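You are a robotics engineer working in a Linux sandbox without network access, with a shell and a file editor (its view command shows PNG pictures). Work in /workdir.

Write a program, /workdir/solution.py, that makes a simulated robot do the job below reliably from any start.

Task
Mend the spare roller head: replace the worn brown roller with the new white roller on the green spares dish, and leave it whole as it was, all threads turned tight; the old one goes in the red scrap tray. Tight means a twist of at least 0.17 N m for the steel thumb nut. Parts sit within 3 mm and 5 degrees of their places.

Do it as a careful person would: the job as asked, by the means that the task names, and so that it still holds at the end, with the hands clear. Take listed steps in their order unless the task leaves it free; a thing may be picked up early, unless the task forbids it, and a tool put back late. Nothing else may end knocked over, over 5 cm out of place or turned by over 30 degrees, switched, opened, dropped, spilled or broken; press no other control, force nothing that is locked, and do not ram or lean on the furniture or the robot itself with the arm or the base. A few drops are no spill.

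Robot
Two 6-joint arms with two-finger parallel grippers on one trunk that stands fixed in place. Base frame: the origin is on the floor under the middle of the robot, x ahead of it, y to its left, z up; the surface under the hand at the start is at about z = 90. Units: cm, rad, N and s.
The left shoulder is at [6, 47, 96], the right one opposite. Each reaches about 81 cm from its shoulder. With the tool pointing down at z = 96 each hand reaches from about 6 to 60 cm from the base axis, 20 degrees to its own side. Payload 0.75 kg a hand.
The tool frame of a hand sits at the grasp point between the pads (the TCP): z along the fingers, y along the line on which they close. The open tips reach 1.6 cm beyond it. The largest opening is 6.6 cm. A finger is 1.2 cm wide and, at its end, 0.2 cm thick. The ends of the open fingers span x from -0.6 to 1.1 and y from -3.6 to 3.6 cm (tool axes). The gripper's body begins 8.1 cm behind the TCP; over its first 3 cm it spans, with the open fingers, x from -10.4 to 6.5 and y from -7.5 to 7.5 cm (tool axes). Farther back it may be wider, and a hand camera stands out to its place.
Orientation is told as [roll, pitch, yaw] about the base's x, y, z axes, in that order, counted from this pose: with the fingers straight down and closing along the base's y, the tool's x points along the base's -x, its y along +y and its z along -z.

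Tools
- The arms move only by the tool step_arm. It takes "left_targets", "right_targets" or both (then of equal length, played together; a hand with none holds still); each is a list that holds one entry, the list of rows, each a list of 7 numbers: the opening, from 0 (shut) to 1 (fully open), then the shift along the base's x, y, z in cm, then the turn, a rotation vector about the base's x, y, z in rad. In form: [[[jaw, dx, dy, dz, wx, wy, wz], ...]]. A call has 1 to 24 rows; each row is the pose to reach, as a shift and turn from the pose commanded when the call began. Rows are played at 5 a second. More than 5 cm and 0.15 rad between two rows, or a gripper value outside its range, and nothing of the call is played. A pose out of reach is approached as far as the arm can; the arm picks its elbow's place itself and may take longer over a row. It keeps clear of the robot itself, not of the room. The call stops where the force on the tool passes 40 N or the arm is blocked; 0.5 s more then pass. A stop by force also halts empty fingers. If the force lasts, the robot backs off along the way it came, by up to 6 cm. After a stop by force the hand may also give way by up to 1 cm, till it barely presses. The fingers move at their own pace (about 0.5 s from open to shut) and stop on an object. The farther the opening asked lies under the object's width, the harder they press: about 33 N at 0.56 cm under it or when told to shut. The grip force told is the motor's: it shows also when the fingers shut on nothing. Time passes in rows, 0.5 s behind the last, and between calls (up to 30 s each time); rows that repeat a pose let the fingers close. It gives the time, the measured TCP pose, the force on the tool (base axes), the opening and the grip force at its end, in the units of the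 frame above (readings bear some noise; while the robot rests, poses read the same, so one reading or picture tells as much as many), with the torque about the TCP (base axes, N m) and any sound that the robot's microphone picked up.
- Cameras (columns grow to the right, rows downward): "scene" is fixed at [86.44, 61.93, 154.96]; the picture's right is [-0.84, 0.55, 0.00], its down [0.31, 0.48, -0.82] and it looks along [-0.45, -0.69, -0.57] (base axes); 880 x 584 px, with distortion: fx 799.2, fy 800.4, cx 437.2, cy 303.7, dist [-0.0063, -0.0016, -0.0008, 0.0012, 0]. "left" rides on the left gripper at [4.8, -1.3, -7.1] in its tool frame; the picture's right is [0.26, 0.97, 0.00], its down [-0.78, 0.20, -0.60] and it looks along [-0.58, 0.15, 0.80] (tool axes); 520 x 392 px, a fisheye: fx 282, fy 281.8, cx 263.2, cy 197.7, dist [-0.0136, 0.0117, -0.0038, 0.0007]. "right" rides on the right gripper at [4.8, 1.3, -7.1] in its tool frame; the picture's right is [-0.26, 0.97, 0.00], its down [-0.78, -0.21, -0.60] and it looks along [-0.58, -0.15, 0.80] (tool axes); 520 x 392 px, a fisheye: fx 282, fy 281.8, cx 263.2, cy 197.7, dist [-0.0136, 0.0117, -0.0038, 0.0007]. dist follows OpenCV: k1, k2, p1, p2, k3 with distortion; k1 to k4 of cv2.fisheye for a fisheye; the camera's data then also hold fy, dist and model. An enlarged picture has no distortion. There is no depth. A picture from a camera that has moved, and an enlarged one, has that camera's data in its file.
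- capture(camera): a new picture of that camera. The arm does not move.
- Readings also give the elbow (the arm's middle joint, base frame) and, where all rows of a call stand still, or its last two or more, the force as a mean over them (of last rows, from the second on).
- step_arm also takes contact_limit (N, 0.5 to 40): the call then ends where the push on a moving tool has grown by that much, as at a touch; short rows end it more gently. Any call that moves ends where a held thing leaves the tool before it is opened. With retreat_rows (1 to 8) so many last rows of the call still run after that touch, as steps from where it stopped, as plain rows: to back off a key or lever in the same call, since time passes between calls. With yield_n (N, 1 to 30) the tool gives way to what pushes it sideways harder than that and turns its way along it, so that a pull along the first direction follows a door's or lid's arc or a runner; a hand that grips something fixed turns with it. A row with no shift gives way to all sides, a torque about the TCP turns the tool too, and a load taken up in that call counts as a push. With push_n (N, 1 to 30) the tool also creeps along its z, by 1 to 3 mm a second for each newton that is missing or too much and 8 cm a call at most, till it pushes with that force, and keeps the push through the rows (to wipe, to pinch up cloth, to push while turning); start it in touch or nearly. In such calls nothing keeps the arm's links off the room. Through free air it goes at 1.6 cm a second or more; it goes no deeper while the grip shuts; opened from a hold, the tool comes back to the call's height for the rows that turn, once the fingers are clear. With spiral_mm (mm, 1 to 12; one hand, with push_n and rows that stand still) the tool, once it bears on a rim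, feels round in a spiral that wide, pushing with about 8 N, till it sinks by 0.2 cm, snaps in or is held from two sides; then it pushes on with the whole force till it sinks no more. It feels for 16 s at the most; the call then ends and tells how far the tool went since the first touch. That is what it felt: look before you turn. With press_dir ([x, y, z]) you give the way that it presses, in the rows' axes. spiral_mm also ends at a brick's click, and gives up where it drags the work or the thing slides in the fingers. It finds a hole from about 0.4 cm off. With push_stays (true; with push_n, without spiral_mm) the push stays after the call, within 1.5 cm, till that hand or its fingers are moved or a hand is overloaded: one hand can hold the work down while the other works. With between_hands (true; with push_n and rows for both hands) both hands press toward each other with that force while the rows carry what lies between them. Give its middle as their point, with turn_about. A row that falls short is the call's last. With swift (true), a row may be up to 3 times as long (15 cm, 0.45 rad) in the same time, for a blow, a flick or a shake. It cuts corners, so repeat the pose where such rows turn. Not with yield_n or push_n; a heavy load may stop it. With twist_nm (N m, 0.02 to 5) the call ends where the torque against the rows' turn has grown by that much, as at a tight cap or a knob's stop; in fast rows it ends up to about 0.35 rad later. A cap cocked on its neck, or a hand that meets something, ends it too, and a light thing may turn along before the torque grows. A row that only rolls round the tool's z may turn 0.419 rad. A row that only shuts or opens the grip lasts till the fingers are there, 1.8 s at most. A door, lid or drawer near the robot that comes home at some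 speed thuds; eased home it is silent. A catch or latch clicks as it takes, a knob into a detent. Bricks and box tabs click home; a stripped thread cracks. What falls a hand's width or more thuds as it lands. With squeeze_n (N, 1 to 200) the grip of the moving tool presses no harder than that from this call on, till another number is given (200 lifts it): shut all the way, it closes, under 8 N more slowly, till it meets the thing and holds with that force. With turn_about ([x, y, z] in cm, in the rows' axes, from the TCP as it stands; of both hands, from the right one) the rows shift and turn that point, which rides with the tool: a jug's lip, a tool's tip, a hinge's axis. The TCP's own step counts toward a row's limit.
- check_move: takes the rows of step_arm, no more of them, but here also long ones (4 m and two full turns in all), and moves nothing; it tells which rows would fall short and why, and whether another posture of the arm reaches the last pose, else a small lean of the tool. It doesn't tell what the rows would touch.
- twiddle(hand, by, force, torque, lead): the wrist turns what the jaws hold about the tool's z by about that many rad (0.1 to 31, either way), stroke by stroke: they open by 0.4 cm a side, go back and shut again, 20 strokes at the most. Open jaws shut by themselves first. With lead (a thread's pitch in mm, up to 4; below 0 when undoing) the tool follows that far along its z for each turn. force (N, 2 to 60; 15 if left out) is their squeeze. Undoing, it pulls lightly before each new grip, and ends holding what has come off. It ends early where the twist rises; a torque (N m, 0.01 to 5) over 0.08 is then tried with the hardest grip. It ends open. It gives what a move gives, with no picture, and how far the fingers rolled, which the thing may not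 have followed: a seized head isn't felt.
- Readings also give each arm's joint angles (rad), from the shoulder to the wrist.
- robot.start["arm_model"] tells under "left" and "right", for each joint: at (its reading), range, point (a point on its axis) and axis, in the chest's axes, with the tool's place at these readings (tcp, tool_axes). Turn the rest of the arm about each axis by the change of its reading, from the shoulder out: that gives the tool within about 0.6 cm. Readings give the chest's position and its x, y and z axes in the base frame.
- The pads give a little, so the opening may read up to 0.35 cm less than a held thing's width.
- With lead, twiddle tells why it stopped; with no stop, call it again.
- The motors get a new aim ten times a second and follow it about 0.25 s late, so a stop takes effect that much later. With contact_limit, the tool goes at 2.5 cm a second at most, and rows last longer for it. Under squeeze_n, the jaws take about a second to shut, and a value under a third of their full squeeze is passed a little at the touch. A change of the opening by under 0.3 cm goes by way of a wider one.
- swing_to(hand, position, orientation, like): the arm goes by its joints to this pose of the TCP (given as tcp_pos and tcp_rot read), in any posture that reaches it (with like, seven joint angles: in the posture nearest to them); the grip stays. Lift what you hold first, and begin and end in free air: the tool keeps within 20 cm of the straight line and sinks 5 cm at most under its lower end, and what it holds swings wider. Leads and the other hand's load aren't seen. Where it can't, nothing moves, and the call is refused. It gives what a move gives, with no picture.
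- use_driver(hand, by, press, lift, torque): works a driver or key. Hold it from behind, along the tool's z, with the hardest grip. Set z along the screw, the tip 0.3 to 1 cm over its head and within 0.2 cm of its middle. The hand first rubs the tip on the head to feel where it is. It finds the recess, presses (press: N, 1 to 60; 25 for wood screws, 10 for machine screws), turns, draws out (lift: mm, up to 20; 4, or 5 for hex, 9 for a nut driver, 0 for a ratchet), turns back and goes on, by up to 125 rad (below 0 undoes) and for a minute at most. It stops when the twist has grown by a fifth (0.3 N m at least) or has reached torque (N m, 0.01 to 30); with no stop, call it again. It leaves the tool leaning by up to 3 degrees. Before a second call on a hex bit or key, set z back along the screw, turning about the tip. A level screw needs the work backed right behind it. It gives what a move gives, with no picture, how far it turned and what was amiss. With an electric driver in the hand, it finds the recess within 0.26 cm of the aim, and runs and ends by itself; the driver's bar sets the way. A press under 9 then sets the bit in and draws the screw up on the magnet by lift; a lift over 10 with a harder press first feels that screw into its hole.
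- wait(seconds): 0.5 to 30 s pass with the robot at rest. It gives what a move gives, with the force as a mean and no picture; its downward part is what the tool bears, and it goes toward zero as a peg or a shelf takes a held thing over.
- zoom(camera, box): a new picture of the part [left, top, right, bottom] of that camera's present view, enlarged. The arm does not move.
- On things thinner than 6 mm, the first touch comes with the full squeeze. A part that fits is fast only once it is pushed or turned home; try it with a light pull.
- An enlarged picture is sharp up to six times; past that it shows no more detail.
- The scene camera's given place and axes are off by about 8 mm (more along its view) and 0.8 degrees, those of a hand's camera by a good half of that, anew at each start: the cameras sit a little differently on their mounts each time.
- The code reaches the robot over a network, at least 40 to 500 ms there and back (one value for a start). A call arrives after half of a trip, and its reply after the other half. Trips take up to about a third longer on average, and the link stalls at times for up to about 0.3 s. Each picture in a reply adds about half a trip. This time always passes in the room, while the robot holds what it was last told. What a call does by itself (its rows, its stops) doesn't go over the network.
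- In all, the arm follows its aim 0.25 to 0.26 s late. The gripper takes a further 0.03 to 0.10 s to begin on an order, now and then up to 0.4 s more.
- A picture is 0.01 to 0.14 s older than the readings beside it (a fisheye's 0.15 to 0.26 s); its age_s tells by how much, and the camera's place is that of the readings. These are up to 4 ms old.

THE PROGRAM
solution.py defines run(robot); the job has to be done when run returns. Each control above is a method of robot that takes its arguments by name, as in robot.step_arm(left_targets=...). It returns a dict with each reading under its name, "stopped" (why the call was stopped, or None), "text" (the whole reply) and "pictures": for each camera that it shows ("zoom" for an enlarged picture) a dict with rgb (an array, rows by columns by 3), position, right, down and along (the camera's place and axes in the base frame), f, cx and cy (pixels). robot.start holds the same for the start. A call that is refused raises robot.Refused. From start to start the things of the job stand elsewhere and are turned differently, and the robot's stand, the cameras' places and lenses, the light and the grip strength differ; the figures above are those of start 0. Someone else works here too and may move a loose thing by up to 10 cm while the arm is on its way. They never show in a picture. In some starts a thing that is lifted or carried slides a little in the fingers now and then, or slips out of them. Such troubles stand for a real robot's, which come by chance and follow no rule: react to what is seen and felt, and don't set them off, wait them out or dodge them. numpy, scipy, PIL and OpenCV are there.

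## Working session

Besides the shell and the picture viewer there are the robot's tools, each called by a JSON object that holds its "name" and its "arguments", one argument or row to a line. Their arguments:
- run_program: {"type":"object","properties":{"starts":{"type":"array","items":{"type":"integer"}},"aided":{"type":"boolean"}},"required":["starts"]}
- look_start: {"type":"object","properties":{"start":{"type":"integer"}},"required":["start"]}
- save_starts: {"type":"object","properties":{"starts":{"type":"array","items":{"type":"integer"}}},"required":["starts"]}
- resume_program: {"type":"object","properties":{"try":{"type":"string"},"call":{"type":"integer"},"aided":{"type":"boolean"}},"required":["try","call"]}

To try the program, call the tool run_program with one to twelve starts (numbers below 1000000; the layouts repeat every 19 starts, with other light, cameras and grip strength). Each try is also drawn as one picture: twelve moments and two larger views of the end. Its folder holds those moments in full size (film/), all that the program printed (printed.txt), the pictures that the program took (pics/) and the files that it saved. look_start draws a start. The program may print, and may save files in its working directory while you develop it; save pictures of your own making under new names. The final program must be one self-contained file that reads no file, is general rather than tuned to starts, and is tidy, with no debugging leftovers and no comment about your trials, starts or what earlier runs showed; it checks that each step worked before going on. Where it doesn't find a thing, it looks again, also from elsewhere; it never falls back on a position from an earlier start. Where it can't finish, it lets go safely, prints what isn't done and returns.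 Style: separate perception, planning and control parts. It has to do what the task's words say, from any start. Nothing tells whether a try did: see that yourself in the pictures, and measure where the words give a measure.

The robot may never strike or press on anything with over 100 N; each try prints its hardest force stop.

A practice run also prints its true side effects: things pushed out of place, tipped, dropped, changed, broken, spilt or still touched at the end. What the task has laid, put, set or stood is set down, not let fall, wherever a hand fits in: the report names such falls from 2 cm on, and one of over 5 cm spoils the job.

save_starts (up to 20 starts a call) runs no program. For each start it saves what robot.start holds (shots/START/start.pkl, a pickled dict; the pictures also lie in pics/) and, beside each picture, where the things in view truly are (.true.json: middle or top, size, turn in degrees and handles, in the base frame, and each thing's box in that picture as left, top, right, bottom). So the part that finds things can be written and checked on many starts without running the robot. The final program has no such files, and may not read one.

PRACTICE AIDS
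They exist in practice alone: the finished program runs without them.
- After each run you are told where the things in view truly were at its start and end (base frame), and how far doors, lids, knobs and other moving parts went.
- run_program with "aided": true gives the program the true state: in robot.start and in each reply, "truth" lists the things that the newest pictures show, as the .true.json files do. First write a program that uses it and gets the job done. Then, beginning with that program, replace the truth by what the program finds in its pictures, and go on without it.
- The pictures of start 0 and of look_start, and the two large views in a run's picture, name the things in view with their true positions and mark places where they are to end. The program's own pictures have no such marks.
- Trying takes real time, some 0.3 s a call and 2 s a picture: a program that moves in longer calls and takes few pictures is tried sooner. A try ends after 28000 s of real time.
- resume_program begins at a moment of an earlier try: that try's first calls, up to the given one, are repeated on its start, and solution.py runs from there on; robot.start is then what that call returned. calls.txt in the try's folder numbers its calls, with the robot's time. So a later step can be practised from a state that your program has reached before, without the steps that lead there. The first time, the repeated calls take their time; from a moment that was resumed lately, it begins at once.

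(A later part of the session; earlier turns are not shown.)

```bash
cd /workdir/dev && cat m50_arm.py
```

```text
# ======================================================================================
# Control: one arm, with its calibration and a servo that allows for joint friction
# ======================================================================================

SHOULDER, ELBOW = 1, 2
FINE_JOINTS = [1, 3, 4, 5]
MOST_ROWS, ROLL_STEP = 24, 0.41
FULL_SQUEEZE = 200


class Setback(Exception):
    """A step did not work as planned."""


class Kinematics:
    def __init__(self, model, chest):
        self.moving = [i for i, (low, high) in enumerate(model["range"]) if high > low]
        self.home = np.array(model["at"])[self.moving]
        self.limits = np.array(model["range"])[self.moving]
        self.points = apply(chest, np.array(model["point"])[self.moving])
        self.axes = unit(np.array(model["axis"])[self.moving] @ chest[:3, :3].T)
        self.tool = chest @ pose(model["tcp"], Rotation.from_matrix(np.transpose(model["tool_axes"])).as_matrix())
        self.shoulder = self.points[SHOULDER]
        self.hand_length = np.linalg.norm(self.tool[:3, 3] - self.points[4])
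        self.span = (np.linalg.norm(self.points[ELBOW] - self.shoulder)
                     + np.linalg.norm(self.points[4] - self.points[ELBOW]))

    def forward(self, joints):
        """The tool's pose and its Jacobian."""
        chain, points, axes = np.eye(4), [], []
        for point, axis, rotation in zip(self.points, self.axes, turn(self.axes * (joints - self.home)[:, None])):
            points.append(apply(chain, point))
            axes.append(chain[:3, :3] @ axis)
            chain = chain @ pose(point - rotation @ point, rotation)
        tool = chain @ self.tool
        return tool, np.c_[np.cross(axes, tool[:3, 3] - np.array(points)), axes].T

    def solve(self, target, joints, rounds=30):
        """Joint angles near the given ones that bring the tool to a pose, or as close as they can."""
        scale = np.array([1, 1, 1, 20, 20, 20.0])
        for _ in range(rounds):
            tool, jacobian = self.forward(joints)
            error, jacobian = pose_error(target, tool) * scale, jacobian * scale[:, None]
            if np.abs(error).max() < 1e-3:
                break
            step = np.linalg.solve(jacobian.T @ jacobian + 0.1 * np.eye(6), jacobian.T @ error)
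            joints = (joints + step / max(1, np.abs(step).max() / 0.3)).clip(*self.limits.T)
        return joints


class Calibration:
    """Where the tool truly is for a reading: joint offsets, a shift of the base and of the tool."""

    SPREAD = np.r_[0.01, 0.01, 0.01, 0.04, 0.04, 0.04, 1.0, 1.0, 0.4, 0.005, 0.005, 0.02,
                   0.05, 0.05, 0.08, 0.003, 0.003, 0.003]
    NOISE = np.diag(np.r_[[0.03] * 3, [0.002] * 3] ** 2)

    def __init__(self, kinematics):
        self.kinematics = kinematics
        self.state, self.covariance, self.lessons = np.zeros(18), np.diag(self.SPREAD ** 2), 0

    def correct(self, joints, reading, state=None):
        state = self.state if state is None else state
        bent = self.kinematics.forward(joints + state[:6])[0] @ inverse(self.kinematics.forward(joints)[0])
        return nudge(state[6:12]) @ bent @ reading @ nudge(state[12:])

    def slope(self, joints, reading):
        back = inverse(self.correct(joints, reading))
        return np.array([as_vector(back @ self.correct(joints, reading, self.state + 1e-5 * axis)) * 1e5
                         for axis in np.eye(18)]).T

    def learn(self, joints, reading, seen, covariance):
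        self.covariance = self.covariance + np.diag((0.03 * self.SPREAD) ** 2)
        slope = self.slope(joints, reading)
        gain = self.covariance @ slope.T @ np.linalg.inv(slope @ self.covariance @ slope.T + covariance + self.NOISE)
        self.state = self.state + gain @ as_vector(inverse(self.correct(joints, reading)) @ seen)
        self.covariance = (np.eye(18) - gain @ slope) @ self.covariance
        self.lessons += 1


class Link:
    """The robot, and its latest readings."""

    def __init__(self, robot):
        self.robot, self.readings = robot, robot.start

    def call(self, name, **arguments):
        try:
            reply = getattr(self.robot, name)(**arguments)
        except self.robot.Refused as refusal:
            raise Setback(f"{name} was refused: {refusal}") from refusal
        if "left_tcp_pos" in reply:
            self.readings = reply
        return reply


class Friction:
    """A joint moves once its command leads it by `sag` plus or minus `play`; both are learnt on the way."""

    NOISE = np.array([0.0015, 0.002, 0.001, 0.0015, 0.002, 0.004])
    STRETCH_NOISE = np.array([0, 0.0009, 0.0018, 0, 0.0009, 0])
    DRIFT = np.array([0.002, 0.015, 0.015, 0.002, 0.004, 0.002])
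    MOST_SAG = np.array([0.01, 0.04, 0.03, 0.01, 0.02, 0.01])

    def __init__(self):
        self.sag, self.play = np.zeros(6), np.array([0.0045, 0.012, 0.009, 0.0015, 0.002, 0.002])
        self.covariance = np.array([np.diag([sag, 0.4 * play]) ** 2 for sag, play in zip(self.DRIFT + 0.003, self.play)])

    def lead(self, direction):
        return self.sag + direction * self.play

    def learn(self, lead, moved, direction, elbow):
        noise = self.NOISE + self.STRETCH_NOISE / np.sin(elbow / 2)
        self.covariance[:, 0, 0] += self.DRIFT ** 2 * (np.abs(moved[1:5]).sum() + 0.002)
        for joint in np.flatnonzero((moved * direction > 0.004) & (np.abs(direction) > 0.9)):
            slope, covariance = np.array([1, direction[joint]]), self.covariance[joint]
            gain = covariance @ slope / (slope @ covariance @ slope + noise[joint] ** 2)
            step = gain * np.clip((lead - self.lead(direction))[joint], -0.02, 0.02)
            self.sag[joint] += step[0]
            self.play[joint] = max(self.play[joint] + step[1], 0.0005)
            self.covariance[joint] = covariance - np.outer(gain, slope) @ covariance
        slack = self.play + 2 * noise
        self.sag = self.sag.clip(lead - slack, lead + slack).clip(-self.MOST_SAG, self.MOST_SAG)


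class Arm:
    """`aim` is the commanded pose, `reading` the measured one and `tool` the calibrated one.

    `mount` is the tool's pose in its camera's frame; `hold` is the pose of the `load` in the tool's frame.
    """

    def __init__(self, link, side):
        start = link.robot.start
        self.link, self.side = link, side
        chest = pose(start["chest position"], np.transpose(start["chest axes"]))
        self.kinematics = Kinematics(start["arm_model"][side], chest)
        self.calibration, self.friction = Calibration(self.kinematics), Friction()
        self.aim, self.aim_known, self.jaw = self.reading, False, FULL_OPENING
        self.lens = Picture(start["pictures"][side])
        self.mount = inverse(self.lens.place) @ self.reading
        self.load = self.hold = self.held_width = None

    def value(self, name):
        return np.array(self.link.readings[f"{self.side}_{name}"], float)

    @property
    def joints(self):
        return self.value("joint angles")[self.kinematics.moving]

    @property
    def reading(self):
        return pose(self.value("tcp_pos"), Rotation.from_euler("xyz", self.value("tcp_rot")).as_matrix() @ TOOL_DOWN)

    @property
    def opening(self):
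        return float(self.value("gripper_width"))

    @property
    def tool(self):
        return self.calibration.correct(self.joints, self.reading)

    @property
    def camera(self):
        return self.tool @ inverse(self.mount)

    @property
    def shoulder(self):
        return apply(nudge(self.calibration.state[6:12]), self.kinematics.shoulder)

    def has_lost_load(self):
        return self.load is not None and self.opening < self.held_width - 0.7

    def reading_at(self, joints):
        return self.kinematics.forward(joints)[0] @ inverse(self.kinematics.forward(self.joints)[0]) @ self.reading

    def joints_at(self, reading, near=None):
        model = reading @ inverse(self.reading) @ self.kinematics.forward(self.joints)[0]
        return self.kinematics.solve(model, self.joints if near is None else near)

    def joints_for(self, target, near=None):
        """The joint angles, as they would read, at which the tool truly has a pose."""
        joints = self.joints if near is None else near
        for _ in range(3):
            reading = self.reading_at(joints)
            joints = self.joints_at(target @ inverse(self.calibration.correct(joints, reading)) @ reading, joints)
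        return joints

    def capture(self, contrast=1.0):
        return Picture(self.link.call("capture", camera=self.side)["pictures"][self.side], contrast)

    def zoom(self, point, radius, contrast=1.0):
        """An enlarged picture of a ball around a point, which is given in the camera's frame."""
        lens = self.lens
        half = np.clip(lens.focal[0] * radius / np.linalg.norm(point), 45, 150)
        middle = lens.project(np.asarray(point)).clip(half, np.array([lens.width, lens.height]) - half)
        box = [int(v) for v in (*(middle - half), *(middle + half))]
        return Picture(self.link.call("zoom", camera=self.side, box=box)["pictures"]["zoom"], contrast)

    def swing(self, target):
        """Go by the joints to a pose as read, which also makes the commanded pose known."""
        angles = Rotation.from_matrix(target[:3, :3] @ TOOL_DOWN).as_euler("xyz")
        self.link.call("swing_to", hand=self.side, position=target[:3, 3].tolist(), orientation=angles.tolist(),
                       like=self.value("joint angles").tolist())
        self.aim, self.aim_known = target, True

    def send(self, aims, jaws=None, **options):
        """Play commanded poses as rows; tell why the call was stopped, if it was."""
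        jaws = [self.jaw] * len(aims) if jaws is None else jaws
        rows = [[min(jaw / FULL_OPENING, 1.0), *pose_error(aim, self.aim).tolist()] for jaw, aim in zip(jaws, aims)]
        for before, row in zip(rows, rows[1:]):
            if np.linalg.norm(np.subtract(row[4:], before[4:])) > np.pi:
                row[4:] = (row[4:] - 2 * np.pi * unit(np.array(row[4:]))).tolist()
        lead = pose_error(self.aim, self.reading)
        stopped = self.link.call("step_arm", **{f"{self.side}_targets": [rows]}, **options)["stopped"]
        self.aim, self.jaw = aims[-1], jaws[-1]
        if stopped:
            self.aim, self.aim_known = shifted(self.reading, lead), False
        return stopped

    def move(self, aims, jaws=None, **options):
        """Like `send`, for rows that nothing should stop."""
        stopped = self.send(aims, jaws, **options)
        if stopped:
            raise Setback(f"the {self.side} arm was {stopped}")

    def shut(self):
        self.move([self.aim], [0.0], squeeze_n=FULL_SQUEEZE)

    def release(self, opening):
        """Take the strain off the joints, then open."""
        rest = self.aim_for(np.zeros(6))
        self.send([rest] * 3, [self.jaw, self.jaw, opening])

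    def travel(self, *targets, pace=3.5, free=True):
        """Go straight from pose to pose at `pace` cm a row; `free` tells that nothing is touched on the way."""
        aims, goal = [self.aim], self.joints
        for target in targets:
            before, goal = goal, self.joints_for(target, goal)
            course = pose_error(self.reading_at(goal), self.reading_at(before))
            direction = np.tanh(np.linalg.lstsq(self.kinematics.forward(goal)[1], course, rcond=None)[0] / 0.008)
            start = aims[-1]
            step = pose_error(self.reading_at(goal + self.friction.lead(direction)), start)
            count = int(max(np.linalg.norm(step[:3]) / pace, np.linalg.norm(step[3:]) / 0.13)) + 1
            aims += [shifted(start, step * k / count) for k in [*range(1, count + 1), count]]
        for first in range(1, len(aims), MOST_ROWS):
            self.move(aims[first:first + MOST_ROWS])
        if free:
            self.learn_friction(before, direction)

    def learn_friction(self, before, direction):
        self.friction.learn(self.joints_at(self.aim) - self.joints, self.joints - before, direction, self.joints[ELBOW])

    def command_for(self, change):
        """The command that turns some joints by small angles, and leaves the others in the middle of their play."""
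        return self.joints + change + self.friction.lead(np.tanh(change / 0.003))

    def aim_for(self, change):
        return self.reading_at(self.command_for(change))

    def steer(self, change, free=True):
        before, start, end = self.joints, self.aim, self.aim_for(change)
        step = pose_error(end, start)
        count = int(max(np.linalg.norm(step[:3]) / 0.7, np.linalg.norm(step[3:]) / 0.1)) + 1
        # The robot ignores an aim that is very close to the last one; a slight roll makes it count.
        self.move([shifted(start, step * k / count) for k in range(1, count)] + [end @ upright(0, 0, 0, 0.015), end])
        if free:
            self.learn_friction(before, np.tanh(change / 0.003))

    def fine_change(self, shift, point=PAD, yaw=0.0):
        """The turn of shoulder and wrist alone that shifts a point of the tool and yaws it."""
        tool, jacobian = self.kinematics.forward(self.joints)
        jacobian[:3] += np.cross(jacobian[3:].T, tool[:3, :3] @ point).T
        change = np.zeros(6)
        change[FINE_JOINTS] = np.linalg.solve(jacobian[np.ix_([0, 1, 2, 5], FINE_JOINTS)], [*shift, yaw])
        return change

    def correction(self, target, point):
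        """The turn of the joints towards a pose. Small errors are left to shoulder and wrist: the rest stay stuck."""
        error = pose_error(target @ pose(point), self.tool @ pose(point))
        if np.linalg.norm(error[:2]) > 0.4 or np.linalg.norm(error[3:5]) > 0.025:
            return self.joints_for(target) - self.joints
        return self.fine_change(0.8 * error[:3] * (1, 1, abs(error[2]) > 0.07), point, error[5])

    def settle(self, target, point=PAD, across=0.12, height=0.12, yaw=0.03, tries=5):
        """Bring a point of the tool to where a pose puts it."""
        for attempt in range(tries + 1):
            error = pose_error(target @ pose(point), self.tool @ pose(point))
            left = np.abs([np.linalg.norm(error[:2]), error[2], np.linalg.norm(error[3:5]), error[5]])
            say('      s',error[:3],np.degrees(error[3:]),'j2 %.2f'%self.joints[2],self.friction.sag[1:3]*1e3,self.friction.play[1:3]*1e3)
            if attempt and left[:2].max() > 1.5:
                raise Setback(f"the {self.side} arm does not get to its aim")
            if attempt == tries or (left < (across, height, 0.035, yaw)).all():
                return
            self.steer(self.correction(target, point))

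    def press(self, point, depth):
        """Command a point of the tool down by `depth`; return how far it went."""
        before = apply(self.tool, point)[2]
        self.steer(self.fine_change(-UP * depth, point), free=False)
        return before - apply(self.tool, point)[2]

    def feel_around(self, point, goal, radius):
        """Press a point of the tool towards a goal below it while the wrist draws a spiral around that goal."""
        base = self.joints + self.friction.lead(np.eye(6)[SHOULDER])
        shift = goal - apply(self.tool, point)
        share = np.sqrt(np.arange(1, 17) / 16)
        turns = radius * share * np.exp(5j * np.pi * share)
        offsets = np.r_[0, 0, turns, turns[-1] * np.array([0.6j, -0.4, -0.2j, 0])]
        shifts = [shift * (1, 1, 0.5)] + [shift + (z.real, z.imag, 0) for z in offsets]
        self.move([self.reading_at(base + self.fine_change(step, point)) for step in shifts])

    def rolled(self, command, angle, step=ROLL_STEP):
        """Aims that roll the wrist on from commanded joint angles, anticlockwise from above, about the pads."""
        count = int(abs(angle) / step) + 1
        start, aims = apply(self.reading_at(command), PAD), []
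        for k in range(1, count + 1):
            joints = command + np.eye(6)[5] * angle * k / count
            drift = apply(self.reading_at(joints), PAD) - start
            aims.append(self.reading_at(joints - self.fine_change(drift)))
        return aims
```

```bash
cd /workdir/dev && cat m60_hand.py
```

```text
# ======================================================================================
# Control: one hand's work with the parts
# ======================================================================================

NUT_PITCH, THREAD_LENGTH = 0.1, 0.6
WRIST_RANGE = 2.8
STROKE_RISE = NUT_PITCH * WRIST_RANGE / np.pi
LIGHT_SQUEEZE = 14
SEATING_TWIST = 0.12
TIGHT_READING = 0.25  # the 0.17 N m asked for, and the wrist's friction


class Hand:
    def __init__(self, link, side, scene):
        self.arm, self.scene = Arm(link, side), scene
        self.eye = Eye(self.arm, scene)
        self.resting = False

    # ---- moving and looking ----

    def go(self, target):
        """Up, across and down."""
        arm, self.resting = self.arm, False
        if not arm.aim_known:
            if arm.tool[2, 3] < SAFE_Z:
                arm.travel(overhead(arm, arm.tool), pace=1.5, free=False)
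            arm.swing(arm.aim)
        error, route = pose_error(target, arm.tool), [target]
        if np.linalg.norm(error[:2]) > 1.5 or np.linalg.norm(error[3:]) > 0.5:
            if target[2, 3] < SAFE_Z - 0.3:
                route.insert(0, overhead(arm, target))
            if abs(roll_of(arm, target) - arm.joints[5]) > 2.8:
                route.insert(0, overhead(arm, hand_pose(arm, (arm.tool + target)[:3, 3] / 2)))
            if arm.tool[2, 3] < SAFE_Z - 0.5:
                route.insert(0, overhead(arm, arm.tool))
        arm.travel(*route)
        self.check_load()

    def check_load(self):
        if self.arm.has_lost_load():
            raise Setback(f"the {self.arm.load.name} slipped out of the fingers")

    def check_hold(self):
        if not self.eye.sight_load():
            raise Setback(f"the {self.arm.load.name} does not sit well in the fingers")

    def open_if_empty(self):
        arm = self.arm
        if arm.has_lost_load():
            arm.load.lost, arm.load.place, arm.load = True, self.load_place(), None
        if not arm.load and arm.jaw == 0:
            arm.release(opening_for(arm.opening))

    def rest(self):
        arm = self.arm
        if not self.resting:
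            if arm.tool[2, 3] < SAFE_Z + 5:
                self.go(within_reach(arm, raised(arm.tool, SAFE_Z + 6 - arm.tool[2, 3])))
            arm.swing(rest_pose(arm))
            self.resting = True

    def look_from(self, target):
        if not self.arm.load:
            self.arm.jaw = FULL_OPENING
        self.go(target)

    def look_at_head(self, yaw=0.0):
        """Go where the camera sees the whole head."""
        middle = apply(self.scene.head, UP * BLOCK_TOP)
        self.look_from(viewpoint(self.arm, middle, 13, 3.5, 0.6 * bearing(self.arm, middle) + yaw))

    def calibrate(self):
        """Find out how the camera sits on the hand, and then how the arm's readings err."""
        arm, fits = self.arm, []
        side = self.scene.head[:3, 3] * (1, 0, 1) + (2, 0.55 * arm.shoulder[1], 0)
        self.look_from(viewpoint(arm, side, 22, yaw=0.0))
        for target in backdrops(arm, self.eye.view()):
            self.look_from(target)
            fits.append(self.eye.sight_fingers())
            say('mount', arm.side, fits[-1].support, as_vector(inverse(arm.mount) @ fits[-1].place))
            if fits[-1].support > 0.92:
                break
        if not fits or best_fit(fits).support < 0.75:
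            raise Setback(f"the {arm.side} camera does not make out the fingers")
        arm.mount = best_fit(fits).place
        for yaw in (0.4, 0.0):
            self.look_at_head(yaw)
            self.eye.sight_head()

    # ---- taking and putting ----

    def hover_over(self, part, goals, above):
        """Go above a part and take a close look at it; return the tool's pose to grip it in."""
        arm, scene = self.arm, self.scene
        for _ in range(4):
            expected, hold = scene.place_of(part), plan_grasp(arm, scene, part, goals)
            arm.jaw = opening_for(grip_of(part, expected)[1])
            self.go(within_reach(arm, raised(expected @ inverse(hold), above)))
            if part.seated:
                self.eye.sight_head()
            elif not self.eye.sight_part(part):
                raise Setback(f"the {part.name} is not where it was")
            change = pose_error(scene.place_of(part), expected)
            if goals and abs(tilt_of(scene.place_of(part)) - tilt_of(expected)) > 0.4:
                raise Setback(f"the {part.name} has toppled")
            if np.linalg.norm(change[:3]) < 0.7 and np.linalg.norm(change[3:]) < 0.2:
                return scene.place_of(part) @ inverse(hold)
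        raise Setback(f"the {part.name} does not lie still")

    def take(self, part, goals=()):
        """Pick a part up, in a way that suits one of some goals."""
        arm, scene, above = self.arm, self.scene, part.height + 0.8
        target = self.hover_over(part, goals, above)
        width = grip_of(part, scene.place_of(part))[1]
        arm.settle(within_reach(arm, raised(target, above - 0.4), LEAST_ELBOW), across=0.3, height=0.8, tries=2)
        scene.head_touched |= part.seated
        arm.travel(target, pace=1.0)
        arm.settle(target, across=0.15)
        arm.shut()
        say('   gripped', part.name, arm.opening, arm.value('grasp_force'))
        if abs(arm.opening - width + 0.1) > 0.3:
            part.lost = True
            raise Setback(f"the fingers missed the {part.name}")
        if not self.lift(part):
            raise Setback(f"the {part.name} does not lift")

    def lift(self, part):
        """Raise the gripped part clear of its pins or stud; if it is held back, let go and tell so."""
        arm, start, place = self.arm, self.arm.tool, self.scene.place_of(part)
        rise, was_seated = BENCH_Z + part.entry_z + 0.8 - place[2, 3] if part.seated else 1.0, part.seated
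        arm.load, arm.hold, arm.held_width = part, inverse(start) @ place, arm.opening
        part.seated, part.place, part.misses = False, None, []
        if isinstance(part, Cover):
            arm.hold[1, 3] = 0
        asked = risen = 0.0
        while risen < rise - 0.4:
            asked = min(asked + 1.4, max(rise + 0.3, asked + 0.5))
            arm.travel(within_reach(arm, raised(start, asked), LEAST_ELBOW), pace=0.5, free=False)
            say('   lifted', (arm.tool - start)[:3, 3], 'of %.2f' % rise, arm.value('contact_force'), arm.opening)
            self.check_load()
            risen = arm.tool[2, 3] - start[2, 3]
            if asked - risen > (0.7 if arm.value("contact_force")[2] < -12 else 1.8):
                arm.travel(start, pace=0.5, free=False)
                arm.load, part.seated, part.place = None, was_seated, place
                arm.release(opening_for(arm.opening))
                return False
        part.rise = 0.0
        self.check_hold()
        return True

    def load_place(self):
        return self.arm.tool @ self.arm.hold

    def choose(self, goals):
        """The place, of some goals, that suits the way the load is held."""
        arm = self.arm
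        cost, goal = plan_release(arm, self.scene.bodies(arm.load), arm.load, arm.hold, opening_for(arm.opening), goals)
        say('   release cost %.2f roll %.2f tilt %.2f' % (cost, roll_of(arm, goal.place @ inverse(arm.hold)), tilt_of(goal.place)))
        return goal.place

    def tool_for(self, place, height=0.0):
        """The tool's pose that holds the load at some height above a place."""
        return within_reach(self.arm, raised(place, height) @ inverse(self.arm.hold), LEAST_ELBOW)

    def bear_down(self):
        """Lower the load until it stands on something."""
        for _ in range(7):
            went = self.arm.press(self.arm.hold[:3, 3], 0.6)
            say('   went %.2f' % went)
            self.check_load()
            if went < 0.2:
                return
        raise Setback(f"nothing bears the {self.arm.load.name}")

    def let_go(self):
        arm, part, seen = self.arm, self.arm.load, self.load_place()
        arm.load, part.place = None, levelled(seen) if tilt_of(seen) < 0.3 else seen
        arm.release(min(arm.opening + 1.3, FULL_OPENING))
        arm.travel(within_reach(arm, raised(arm.tool, part.height + 1.0)), pace=1.0)

    def set_down(self, point):
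        arm, part = self.arm, self.arm.load
        place = self.choose(rest_goals(arm, part, point, part.tilts))
        self.go(self.tool_for(place, 3.0))
        self.eye.sight_load()
        arm.travel(self.tool_for(place, 0.3), pace=0.8)
        self.bear_down()
        say('   down', pose_error(self.load_place(), place))
        if self.load_place()[2, 3] > place[2, 3] + 0.7:
            self.scene.bare &= distance_to(point) > 2
            raise Setback(f"something is under the {part.name}")
        self.let_go()

    def park(self):
        """Put the load down on a free place of the bench nearby."""
        arm, scene, near = self.arm, self.scene, self.arm.tool[:3, 3]
        spot = parking_spot(arm, scene, arm.load, near)
        self.go(overhead(arm, hand_pose(arm, spot)))
        self.eye.view()
        self.set_down(parking_spot(arm, scene, arm.load, near))

    def slip_on(self):
        """Find the pins or studs with the load's holes."""
        arm, scene, part = self.arm, self.scene, self.arm.load
        on_head = inverse(scene.head) @ raised(self.choose(seat_goals(scene, part)), part.entry_z - part.seat_z)
        for attempt in range(6):
            if attempt % 2 == 0:
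                self.go(self.tool_for(scene.head @ on_head, 1.2))
                self.eye.sight_head()
                self.check_hold()
            entry, point = scene.head @ on_head, arm.hold[:3, 3]
            scene.head_touched = True
            arm.settle(self.tool_for(entry, 0.3), point, across=0.08, height=0.15, yaw=0.008)
            say('   hover', as_vector(inverse(entry) @ self.load_place()))
            arm.feel_around(point, entry[:3, 3] - UP * 0.4, 0.3 + 0.04 * attempt)
            say('   felt ', as_vector(inverse(entry) @ self.load_place()))
            self.check_load()
            if self.load_place()[2, 3] < entry[2, 3] - 0.2:
                return
            arm.steer(arm.fine_change(UP * 0.4, point), free=False)
        raise Setback(f"the {part.name} does not go on")

    def gap(self):
        return self.load_place()[2, 3] - BENCH_Z - self.arm.load.seat_z

    def fit_on(self):
        """Put the load on its pins or studs, and all the way down."""
        arm, part = self.arm, self.arm.load
        self.slip_on()
        for _ in range(5):
            point, gap = arm.hold[:3, 3], self.gap()
            say('   gap %.2f' % gap, arm.value('contact_force'))
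            if gap < 0.15:
                break
            arm.travel(raised(arm.tool, -min(gap, 1.0)), pace=0.4, free=False)
            if self.gap() > max(gap - 0.4, 0.15):
                arm.feel_around(point, apply(arm.tool, point) - UP * 0.5, 0.35)
        self.bear_down()
        self.eye.sight_load()
        say('   gap %.2f' % self.gap())
        if self.gap() > 0.3:
            raise Setback(f"the {part.name} does not go all the way down")
        self.let_go()
        part.seated = True

    # ---- thumb nuts ----

    def nut_pose(self, nut, higher=0.0):
        """The tool on a nut's axis, leaning no more than the arm needs."""
        seat = (self.scene.head @ nut.seat)[:3, 3]
        lean = lean_for(self.arm, seat + UP * (nut.entry_z - nut.seat_z + nut.top_grip[0] + PAD[2]), NUT_ELBOW)
        return hand_pose(self.arm, seat + UP * (nut.rise + nut.top_grip[0] + 0.5 * lean + higher), lean, PAD)

    def look_at_nut(self, nut):
        self.arm.jaw = opening_for(nut.top_grip[1])
        self.go(within_reach(self.arm, self.nut_pose(nut, 2.3)))
        if not self.eye.sight_seat(nut):
            nut.seated, nut.lost, nut.place = False, True, self.scene.head @ nut.seat
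            raise Setback("a thumb nut is not on its stud")

    def reach_for_nut(self, nut):
        self.arm.settle(within_reach(self.arm, self.nut_pose(nut, 1.9), LEAST_ELBOW), across=0.3, height=0.8, tries=2)
        self.scene.head_touched = True
        self.arm.travel(self.nut_pose(nut), pace=1.0)
        self.arm.settle(self.nut_pose(nut), across=0.15)

    def as_rolled(self, target):
        """A pose turned about the pads' middle to where the wrist is rolled now."""
        return target @ pose(PAD) @ upright(0, 0, 0, yaw_of(inverse(target) @ self.arm.tool)) @ pose(-PAD)

    def wind_back(self, nut, wrist):
        """Open, and roll the wrist to an angle while the tool comes back onto the nut's axis."""
        arm, target = self.arm, self.nut_pose(nut)
        rest, command = arm.aim_for(np.zeros(6)), arm.command_for(arm.correction(self.as_rolled(target), PAD))
        aims = [rest, rest, rest, arm.reading_at(command), *arm.rolled(command, wrist - arm.joints[5])]
        arm.move(aims, [arm.jaw] + [4.4] * (len(aims) - 1))
        arm.settle(self.as_rolled(target), across=0.2, height=0.22, yaw=1.0, tries=3)

    def stroke(self, nut, angle, bias, squeeze, twist=None, step=ROLL_STEP):
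        """Grip a nut and roll the wrist, pulling up by `bias`; tell whether the twist rose to the one given."""
        arm = self.arm
        command = arm.command_for(np.zeros(6)) + arm.fine_change(UP * bias)
        aims = arm.rolled(command, angle, step)
        arm.move([arm.aim, arm.reading_at(command)], [0.0, 0.0], squeeze_n=squeeze)
        if abs(arm.opening - nut.top_grip[1]) > 0.4:
            raise Setback("the fingers missed a thumb nut")
        before, limit = arm.joints[5], {"twist_nm": twist} if twist else {}
        say('   grip', pose_error(arm.tool @ pose(PAD), self.nut_pose(nut) @ pose(PAD))[:3], arm.opening, arm.value('torque'))
        stopped = arm.send(aims, **limit)
        say('   stroke %.2f' % (arm.joints[5] - before), pose_error(arm.tool @ pose(PAD), self.nut_pose(nut) @ pose(PAD))[:3], arm.opening, arm.value('contact_force'), arm.value('torque'), stopped and stopped[:100])
        travel = NUT_PITCH * (arm.joints[5] - before) / (2 * np.pi)
        nut.rise, nut.undone = np.clip(np.array([nut.rise, nut.undone]) + travel, 0, THREAD_LENGTH)
        if stopped and not (twist and "torque" in stopped):
            raise Setback(f"the {arm.side} arm was {stopped}")
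        return bool(stopped)

    def unscrew(self, nut):
        """Undo a nut until it lifts off its stud."""
        arm = self.arm
        self.look_at_nut(nut)
        self.reach_for_nut(nut)
        strokes = (THREAD_LENGTH - max(nut.rise - 0.2, 0)) / STROKE_RISE + 0.5
        for count in range(1, 13):
            self.wind_back(nut, -WRIST_RANGE)
            if count == 1:
                self.stroke(nut, 0.6, 0.0, FULL_SQUEEZE)
            self.stroke(nut, WRIST_RANGE - arm.joints[5], 0.1 if nut.rise < 0.35 else -0.2, LIGHT_SQUEEZE)
            if count >= strokes:
                self.wind_back(nut, 0.0)
                arm.shut()
                if self.lift(nut):
                    return
        raise Setback("a thumb nut does not come off")

    def start_thread(self):
        """Put the nut in the fingers on its stud and give it its first turn."""
        arm, nut = self.arm, self.arm.load
        self.slip_on()
        arm.press(arm.hold[:3, 3], 0.4)
        say('   on stud %.2f' % self.gap())
        arm.load, nut.seated, nut.rise, nut.undone = None, True, THREAD_LENGTH, THREAD_LENGTH
        self.stroke(nut, -WRIST_RANGE - arm.joints[5], -0.6, LIGHT_SQUEEZE)
        self.wind_back(nut, 0.0)

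    def run_down(self, nut):
        """Turn a nut until it resists, at first fast and lightly, then slowly and firmly; tell whether it does."""
        self.look_at_nut(nut)
        self.reach_for_nut(nut)
        while min(nut.undone, nut.rise + 0.15) > 2 * STROKE_RISE:
            self.wind_back(nut, WRIST_RANGE)
            if self.stroke(nut, -2 * WRIST_RANGE, -0.2, LIGHT_SQUEEZE, SEATING_TWIST):
                break
        for _ in range(6):
            self.wind_back(nut, 1.75)
            resists = self.stroke(nut, -3.5, -0.1, FULL_SQUEEZE, SEATING_TWIST, 0.148)
            if resists:
                break
        self.wind_back(nut, 0.0)
        return resists

    def tighten(self, nut):
        """Give a seated nut short turns with the hardest grip; tell whether the twist rose far enough."""
        arm, nut.rise = self.arm, 0.0
        self.reach_for_nut(nut)
        for _ in range(4):
            self.stroke(nut, -0.39, 0.0, FULL_SQUEEZE, step=0.1)
            twist = -arm.value("torque") @ arm.tool[:3, 2]
            say('   twist %.3f' % twist)
            self.wind_back(nut, 0.0)
            if twist > TIGHT_READING:
                return True
        return False
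```

```bash
cd /workdir/dev && cat m70_job.py x_common.py x_drop.py dbg.py
```

```text
# ======================================================================================
# Control: the job. Each step goes on from what is known, so it can be repeated after a setback.
# ======================================================================================

TRIES = 8
LIKELY = 0.66
SEAT_TOLERANCE, NUT_TOLERANCE = 0.2, 0.36


class Job:
    def __init__(self, robot):
        link, self.scene = Link(robot), Scene()
        self.hands = [Hand(link, side, self.scene) for side in ("left", "right")]
        self.arms = [hand.arm for hand in self.hands]

    def steps(self):
        scene = self.scene
        yield "find the head, the new roller and the scrap tray", self.survey
        for part in (*scene.nuts, scene.cover, scene.plate):
            yield f"take the {part.name} off", partial(self.take_off, part)
        yield "put the worn roller in the scrap tray", self.scrap
        for part in (scene.new, scene.plate, scene.cover):
            yield f"put the {part.name} on", partial(self.put_on, part)
        for nut in reversed(scene.nuts):
            yield "screw the thumb nut on tight", partial(self.fasten, nut)
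        yield "check that the worn roller is in the scrap tray", self.check_scrap

    def work(self):
        """Do the steps in turn; return what is left undone."""
        steps = list(self.steps())
        for index, (task, step) in enumerate(steps):
            say('STEP', index, task)
            trouble = self.persist(step)
            if trouble:
                return [f"{task} ({trouble})"] + [task for task, _ in steps[index + 1:]]
        return []

    def persist(self, step):
        """Try a step several times; return the last setback if it never works."""
        for _ in range(TRIES):
            try:
                self.recover()
                return step()
            except Setback as setback:
                say('SETBACK', setback)
                trouble = setback
        return trouble

    def recover(self):
        """Get both hands empty and open, and find the head again if it has gone."""
        for hand in self.hands:
            hand.open_if_empty()
        if self.scene.head_lost and self.scene.head is not None:
            self.find_head()
        for hand in self.hands:
            if hand.arm.load:
                hand.park()

    def finish(self):
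        """Put down what is still held, and take the hands away."""
        for hand in sorted(self.hands, key=lambda hand: hand.resting):
            for _ in range(TRIES):
                try:
                    hand.open_if_empty()
                    if hand.arm.load:
                        hand.park()
                    hand.rest()
                    break
                except Setback as setback:
                    print(f"Taking the {hand.arm.side} hand away: {setback}")

    # ---- choosing a hand ----

    def clear_way_for(self, arm):
        for hand in self.hands:
            if hand.arm is not arm:
                hand.rest()
        return self.hands[self.arms.index(arm)]

    def hand_of(self, arm):
        """An arm's hand, ready to work, with the other one out of its way."""
        hand = self.clear_way_for(arm)
        if not arm.calibration.lessons:
            hand.calibrate()
        return hand

    def best_hand(self, point):
        """The hand that works best at a point; the one at work is preferred."""
        return min(self.hands, key=lambda hand: effort(hand.arm, point) + 0.15 * hand.resting)

    def hand_for(self, point):
        return self.hand_of(self.best_hand(point).arm)

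    # ---- finding things ----

    def sweep(self, middle, arms, calibrated=True):
        """Bring the hands to look at the bench, first around a point and then all along; yield each when it is there."""
        head = BENCH_MIDDLE if self.scene.head is None else self.scene.head[:3, 3]
        points = lookout_points(head, middle)
        for arm in arms:
            for point in [point for point in points if can_look_at(arm, point)]:
                hand = self.hand_of(arm) if calibrated else self.clear_way_for(arm)
                hand.look_from(lookout(arm, point))
                yield hand
            points = [point for point in points if not can_look_at(arm, point)]

    def arms_for(self, point):
        return sorted(self.arms, key=lambda arm: arm is not self.best_hand(point).arm)

    def find_head(self):
        scene = self.scene
        arms = [hand.arm for hand in sorted(self.hands, key=lambda hand: hand.resting)]
        for hand in self.sweep(BENCH_MIDDLE if scene.head is None else scene.head[:3, 3], arms, calibrated=False):
            if hand.eye.spot_head():
                scene.head_lost = False
                if hand.arm.calibration.lessons and not hand.arm.load:
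                    hand.look_at_head()
                    hand.eye.sight_head()
                return
        raise Setback("the roller head is nowhere to be seen")

    def survey(self):
        scene, finds = self.scene, []
        if scene.head is None:
            self.find_head()
        for count, hand in enumerate(self.sweep(scene.head[:3, 3], self.arms_for(scene.head[:3, 3]))):
            view = hand.eye.view(scene.new.contrast)
            if scene.tray is None:
                scene.tray = find_tray(view)
            if scene.new.lost and not any(score > LIKELY for score, _ in finds):
                finds += hand.eye.spot_part(scene.new, view)
            if count >= 5 and scene.tray is not None and self.confirm(scene.new, finds, LIKELY):
                return
        if scene.tray is None or not self.confirm(scene.new, finds, 0.4):
            raise Setback("the new roller or the scrap tray is nowhere to be seen")

    def find_tray(self, hand):
        scene = self.scene
        for _ in self.sweep(scene.tray[:3, 3], [hand.arm]):
            tray = find_tray(hand.eye.view())
            if tray is not None:
                scene.tray = tray
                return
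        raise Setback("the scrap tray is nowhere to be seen")

    def confirm(self, part, finds, least):
        """Take a closer look at the best of some finds, while they score enough; tell whether the part is found."""
        def worth(find):
            return find[0] - 0.15 * sum(np.linalg.norm(part.middle(find[1]) - miss) < 1.5 for miss in part.misses)

        while part.lost:
            finds.sort(key=worth)
            if not finds or worth(finds[-1]) < least:
                return False
            part.place = finds.pop()[1]
            hand = self.hand_for(part.place[:3, 3])
            hand.look_from(viewpoint(hand.arm, part.middle(part.place), 7, 2.0))
            hand.eye.sight_part(part, 0.5)
        return True

    def locate(self, part):
        """Look for a part that has been moved or has fallen: on the head, then on the bench around."""
        scene, finds = self.scene, []
        if not part.lost:
            return
        last, part.seated = scene.place_of(part)[:3, 3], False
        part.place = pose(last)
        if np.linalg.norm((last - scene.head[:3, 3])[:2]) < 10:
            for yaw in (0.0, 1.0):
                hand = self.hand_for(scene.head[:3, 3])
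                hand.look_at_head(yaw)
                if hand.eye.sight_seat(part):
                    return
                finds += hand.eye.spot_part(part, hand.eye.view(part.contrast), on_head=True)
                if self.confirm(part, finds, LIKELY):
                    return
        for hand in self.sweep(last, self.arms_for(last)):
            finds += hand.eye.spot_part(part, hand.eye.view(part.contrast))
            if self.confirm(part, finds, LIKELY):
                return
        if not self.confirm(part, finds, 0.4):
            part.place = pose(last)
            raise Setback(f"the {part.name} is nowhere to be seen")

    # ---- moving parts ----

    def stand_up(self, part):
        """Make sure that a part is seated or stands on the bench; if it has toppled, turn it up bit by bit."""
        for _ in range(6):
            self.locate(part)
            if self.scene.stands(part):
                return
            hand = self.hand_for(part.place[:3, 3])
            hand.take(part)
            hand.set_down(parking_spot(hand.arm, self.scene, part, hand.arm.tool[:3, 3]))
            hand.eye.sight_part(part)
        raise Setback(f"the {part.name} does not stand up")

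    def fetch(self, part, point, goals_for):
        """Get a part into the hand that can best bring it to a point; return that hand."""
        arm, spot = plan_carry(self.arms, self.scene, part, point)
        if spot is not None:
            helper = self.hand_of(next(other for other in self.arms if other is not arm))
            helper.take(part, rest_goals(helper.arm, part, spot))
            helper.set_down(spot)
        hand = self.hand_of(arm)
        hand.take(part, goals_for(arm))
        return hand

    def take_off(self, part):
        self.stand_up(part)
        if part.seated:
            hand = self.hand_for(self.scene.place_of(part)[:3, 3])
            if isinstance(part, Nut):
                hand.unscrew(part)
            else:
                hand.take(part)
            hand.park()

    def pick_out_worn_roller(self):
        hand = self.hand_for(self.scene.head[:3, 3])
        for yaw in (0.0, 0.7, -0.7):
            hand.look_at_head(yaw)
            if hand.eye.sight_worn_roller():
                return
        raise Setback("no brown roller is to be seen in the head")

    def scrap(self):
        scene = self.scene
        if scene.worn is None:
            self.pick_out_worn_roller()
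        worn = scene.worn
        self.locate(worn)
        if not scene.in_tray(worn):
            floor = apply(scene.tray, UP * TRAY_FLOOR)
            hand = self.fetch(worn, floor, lambda arm: rest_goals(arm, worn, floor, worn.tilts))
            self.find_tray(hand)
            hand.set_down(apply(scene.tray, UP * TRAY_FLOOR))

    def check_scrap(self):
        scene = self.scene
        hand = self.hand_for(scene.tray[:3, 3])
        self.find_tray(hand)
        hand.eye.sight_part(scene.worn)
        self.scrap()

    def put_on(self, part):
        scene = self.scene
        self.stand_up(part)
        if not part.seated or part.rise > SEAT_TOLERANCE:
            hand = self.fetch(part, (scene.head @ part.seat)[:3, 3] + UP * 2, lambda _: seat_goals(scene, part))
            hand.fit_on()
            if not hand.eye.sight_seat(part) or part.rise > SEAT_TOLERANCE:
                part.lost = True
                raise Setback(f"the {part.name} does not sit in its place")

    def fasten(self, nut):
        scene = self.scene
        seat = (scene.head @ nut.seat)[:3, 3]
        self.stand_up(nut)
        if not nut.seated:
            self.fetch(nut, seat, lambda _: seat_goals(scene, nut)).start_thread()
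        hand = self.hand_for(seat)
        resists = hand.run_down(nut)
        hand.look_at_nut(nut)
        if nut.rise > NUT_TOLERANCE:
            self.take_off(nut)
            raise Setback("a thumb nut has stuck on its stud" if resists else "a thumb nut has not caught its thread")
        if not hand.tighten(nut):
            raise Setback("a thumb nut does not get tight")


def run(robot):
    job = Job(robot)
    undone = job.work()
    job.finish()
    print("Not done: " + "; ".join(undone) if undone else "The roller head is mended.")


# ---- dev only ----
import pickle,time,traceback
LOG=open('log.txt','w'); np.set_printoptions(precision=3,suppress=True,linewidth=200)
T0=time.time(); LINK=[None]; TRUE={}
def say(*a):
    l=LINK[0]
    if a[0] in('STEP','SETBACK') and l:
        a=(*a,'| call',l.n,'t %.0f real %.0f'%(l.readings['time_s'],time.time()-T0)); tr()
    print(*a,file=LOG,flush=True)
def extra(r): return [l for l in r['text'].split('\n') if not l.startswith(('left','right','chest','time'))]
_call=Link.call; Link.n=0
def _counted(self,name,**a):
    LINK[0]=self
    r=_call(self,name,**a); self.n+=1
    if self.readings['time_s']>DEADLINE: raise RuntimeError('deadline')
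    if r.get('truth'): TRUE['now']=(self.n,[t for t in r['truth'] if 'centre' in t and any(k in t['name'] for k in('roller','nut','cover','plate','tray'))])
    if 'sound' in r.get('text','') or 'heard' in r.get('text',''): say('   SOUND',self.n,[l[:150] for l in extra(r) if 'sound' in l or 'heard' in l])
    if r.get('stopped'): say('   STOP',self.n,r['stopped'][:150])
    return r
Link.call=_counted
def tr():
    if TRUE: say('   truth#%d'%TRUE['now'][0],' '.join('%s%s/%d/%d'%(t['name'].split()[-1] if 'brown' not in t['name'] else 'brown',tuple(t['centre']),t['yaw'],t['tilt']) for t in TRUE['now'][1]).replace(', ',','))
class _P(pickle.Pickler):
    def persistent_id(self,o):
        if callable(o) and getattr(o,'__module__',0)==__name__ and globals().get(getattr(o,'__name__',''),0) is o: return 'C'+o.__name__
        if o is ROBOT[0]: return 'R'
class _U(pickle.Unpickler):
    def persistent_load(self,p): return ROBOT[0] if p=='R' else globals()[p[1:]]
ROBOT=[None]
def checkpoint(job,name):
    link=job.arms[0].link; ROBOT[0]=link.robot; r=link.readings
    link.readings={k:v for k,v in r.items() if k not in('pictures','truth')}
    with open('ck_%s.pkl'%name,'wb') as f: _P(f).dump(job)
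def restore(robot,path):
    ROBOT[0]=robot
    job=_U(open('/workdir/runs/'+path,'rb')).load(); job.arms[0].link.readings=robot.start; LINK[0]=job.arms[0].link
    return job
RESUME=None; LAST=99; DEADLINE=1500
def run(robot):
    job,first=(restore(robot,RESUME),int(RESUME.split('_')[-1][:-4])) if RESUME else (Job(robot),0)
    LINK[0]=job.arms[0].link
    try:
        for i,(task,step) in list(enumerate(job.steps()))[first:LAST]:
            say('STEP',i,task); checkpoint(job,i)
            trouble=job.persist(step)
            if trouble: say('GAVE UP',trouble); print('gave up',i,trouble); break
        say('STEP','end'); job.finish()
    except BaseException: say(traceback.format_exc()); print('crash')
# record the inputs of the fits for offline replay
_init=Picture.__init__
def _init2(self,data,contrast=1.0): _init(self,data,contrast); self.contrast=contrast
Picture.__init__=_init2
def _gs(self):
    d=dict(self.__dict__); d.pop('tones'); d['rgb']=cv2.imencode('.png',d['rgb'])[1]; return d
def _ss(self,d):
    self.__dict__.update(d); self.rgb=cv2.imdecode(d['rgb'],1)
    self.tones=self.contrast*cv2.GaussianBlur(np.sqrt(self.rgb.astype(np.float32)+8),(0,0),0.7)
Picture.__getstate__=_gs; Picture.__setstate__=_ss
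def _vgs(self): return (self.picture,self.camera,self.others)
def _vss(self,s): self.__init__(*s)
View.__getstate__=_vgs; View.__setstate__=_vss
REC=open('fits.pkl','wb'); NREC=[0]
def _rec(f):
    def g(*a):
        r=f(*a); say('   #%d'%NREC[0],f.__name__) if r is None and f.__name__=='fit_head' else 0
        _P(REC).dump(dict(n=NREC[0],name=f.__name__,args=a,res=r,truth=TRUE.get('now'),call=LINK[0].n)); REC.flush(); NREC[0]+=1
        return r
    return g
for _n in('fit_head','fit_part','fit_on_seat','fit_load','find_tray','likely_places','likely_perches'): globals()[_n]=_rec(globals()[_n])
_fh=find_head
def find_head(view,solids):
    global fit_head
    keep,fit_head=fit_head,fit_head.__closure__[0].cell_contents
    try: return _rec(_fh)(view,solids)
    finally: fit_head=keep
_say=say
def say(*a):
    if TRUE and isinstance(a[0],str):
        if a[0].startswith(('   stroke','   grip ')) or a[0]=='   grip': a=(*a,' '.join('%.1f/%d'%(t['centre'][2],t['yaw']) for t in TRUE['now'][1] if 'nut' in t['name'] and t['centre'][2]>97))
    if isinstance(a[0],str) and a[0].startswith(('   head','   seat','   part','   load','   tray','   find_head')): a=(*a,'#%d'%(NREC[0]-1))
    _say(*a)
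# ---- dev only: let the load fall at random rows ----
DROP_P=0.42; DROP_MAX=5; DROP=dict(load=None,at=None,n=0,rng=None)
_send=Arm.send
def _dropping(self,aims,jaws=None,**o):
    d=DROP
    if d['rng'] is None: d['rng']=np.random.default_rng(int(abs(self.link.robot.start['left_tcp_pos'][0]*1e4+self.link.robot.start['right_tcp_pos'][1]*1e6))+SEED)
    if self.load is None and all(a.load is None for a in ARMS): d['load']=None
    if self not in ARMS: ARMS.append(self)
    if self.load is not None and jaws is None and self.jaw==0:
        if d['load'] is not self.load:
            d['load']=self.load; d['at']=int(d['rng'].uniform(3,26)) if d['rng'].random()<DROP_P and d['n']<DROP_MAX else None
        if d['at'] is not None:
            if d['at']<len(aims):
                k=d['at']; d['at']=None; d['n']+=1; wide=min(self.opening+0.5,FULL_OPENING)
                aims=list(aims[:k+1])+[aims[min(k+1,len(aims)-1)]]*4
                aims=aims[:24]; jaws=([0.0]*k+[wide,wide,wide,0.0,0.0])[:24]
                _send(self,aims,jaws,**o); _send(self,[self.aim],[0.0])
                say('   DROPPED',self.load.name,(self.tool@self.hold)[:3,3],self.opening)
                return 'dropped by harness' if self.has_lost_load() else None
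            d['at']-=len(aims)
    return _send(self,aims,jaws,**o)
Arm.send=_dropping; ARMS=[]; SEED=0
TRIES=5; DEADLINE=1900
import json,glob,pickle,sys,os
def say(*a): pass
for f in sorted(glob.glob('/workdir/dev/m[0-9]*.py')): exec(compile(open(f).read(),f,'exec'))
def loadpic(path):
    d=json.load(open(path[:-4]+'.json')); d['rgb']=cv2.imread(path)[:,:,::-1]; return Picture(d)
def overlay(pic,items,scale=2,spacing=0.08):
    im=cv2.resize(pic.rgb[:,:,::-1],None,fx=scale,fy=scale,interpolation=cv2.INTER_CUBIC).copy()
    cols=[(0,0,255),(0,255,0),(255,0,255),(255,128,0),(0,255,255)]
    for k,(solids,place,others) in enumerate(items):
        p,t,g=visible_edges(solids,place,others,spacing)
        px=pic.project(apply(place,p)); px=px[pic.contains(px,0)]
        q=np.round((px+.5)*scale-.5).astype(int)
        q=q[(q[:,0]<im.shape[1])&(q[:,1]<im.shape[0])]
        im[q[:,1],q[:,0]]=cols[k%5]
        if scale>=2:
            q=q[(q[:,0]<im.shape[1]-1)&(q[:,1]<im.shape[0]-1)]
            im[q[:,1]+1,q[:,0]]=cols[k%5]; im[q[:,1],q[:,0]+1]=cols[k%5]; im[q[:,1]+1,q[:,0]+1]=cols[k%5]
    return im
def grid(ims,n,w=None):
    if w: ims=[cv2.resize(i,(w,int(i.shape[0]*w/i.shape[1])),interpolation=cv2.INTER_AREA) for i in ims]
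    W=max(i.shape[1] for i in ims); ims=list(ims)
    while len(ims)%n: ims.append(ims[0]*0)
    rows=[]
    for i in range(0,len(ims),n):
        H=max(x.shape[0] for x in ims[i:i+n])
        rows.append(np.hstack([np.pad(x,((0,H-x.shape[0]),(0,W-x.shape[1]),(0,0))) for x in ims[i:i+n]]))
    return np.vstack(rows)
np.set_printoptions(precision=3,suppress=True,linewidth=160)
def _ss(self,d):
    self.__dict__.update(d)
    if "tones" not in d: self.rgb=cv2.imdecode(d["rgb"],1); retone(self,self.contrast)
def retone(p,c): p.tones=c*cv2.GaussianBlur(np.sqrt(p.rgb.astype(np.float32)+8),(0,0),0.7); return p
Picture.__setstate__=_ss
def _vss(self,s):
    if isinstance(s,dict): self.__dict__.update(s)
    else: self.__init__(*s)
View.__setstate__=_vss
class _U(pickle.Unpickler):
    def persistent_load(self,p): return None if p=='R' else globals()[p[1:]]
def records(run,names=None,only=None):
    f=open('/workdir/runs/%s/fits.pkl'%run,'rb')
    while True:
        try: r=_U(f).load()
        except EOFError: return
        if (names is None or r['name'] in names) and (only is None or r['n'] in only): r['run']=run; yield r
def ck(run,i): return _U(open('/workdir/runs/%s/ck_%d.pkl'%(run,i),'rb')).load()
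def show(r,scale=1):
    a=r['args']; pic=a[0] if isinstance(a[0],Picture) else a[0].picture
    res=r['res']; items=[]
    if r['name'].startswith('likely'): items=[(a[1].shape(),inverse(a[0].camera)@p,[]) for p in res]
    elif r['name']=='fit_part' and not isinstance(a[0],Picture): items=[(a[1].shape(),res.place,a[0].others)]
    elif r['name'] in('fit_part','fit_on_seat','fit_load'): items=[(a[1].shape(),res.place,a[-1])]
    elif r['name']=='fit_head': items=[(a[1],res.place if res else a[2],a[-1])]
    elif r['name']=='find_tray' and res is not None: items=[(tray_shape(),inverse(a[0].camera)@res,a[0].others)]
    elif r['name']=='find_head' and res is not None: items=[(a[1],inverse(a[0].camera)@res,a[0].others)]
    im=overlay(pic,items,2,0.1); im=cv2.resize(im,None,fx=scale/2,fy=scale/2,interpolation=cv2.INTER_AREA)
    cv2.putText(im,'%s #%d %s %s'%(r['run'][-7:],r['n'],r['name'],'%.2f'%res.support if hasattr(res,'support') else ''),(3,14),0,0.5,(0,255,255),1); return im
def showall(specs,out='/workdir/v/a.png',n=4,w=400):
    ims=[show(r) for run,ns in specs for r in records(run,only=ns)]
    cv2.imwrite(out,grid(ims,n,w))
```

```bash
cd /workdir && ls runs | tail -20 && ls shots/11 shots/11/pics && python3 - <<'E'
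import cv2,numpy as np
ims=[cv2.imread('shots/%d/pics/000_scene.png'%s) for s in (11,14,18,8)]
ims=[cv2.resize(i,(800,531),interpolation=cv2.INTER_AREA) for i in ims]
cv2.imwrite('v/a.png',np.vstack([np.hstack(ims[:2]),np.hstack(ims[2:])]))
E
```

```text
023_start7
024_start0
025_start0
025_start10
025_start12
025_start5
025_start7
026_start0
026_start10
026_start12
026_start18
026_start3
026_start7
027_start10
027_start11
027_start14
027_start18
027_start2
027_start8
028_start11
shots/11:
pics
start.pkl

shots/11/pics:
000_left.json
000_left.png
000_left.true.json
000_right.json
000_right.png
000_right.true.json
000_scene.json
000_scene.png
000_scene.true.json
```

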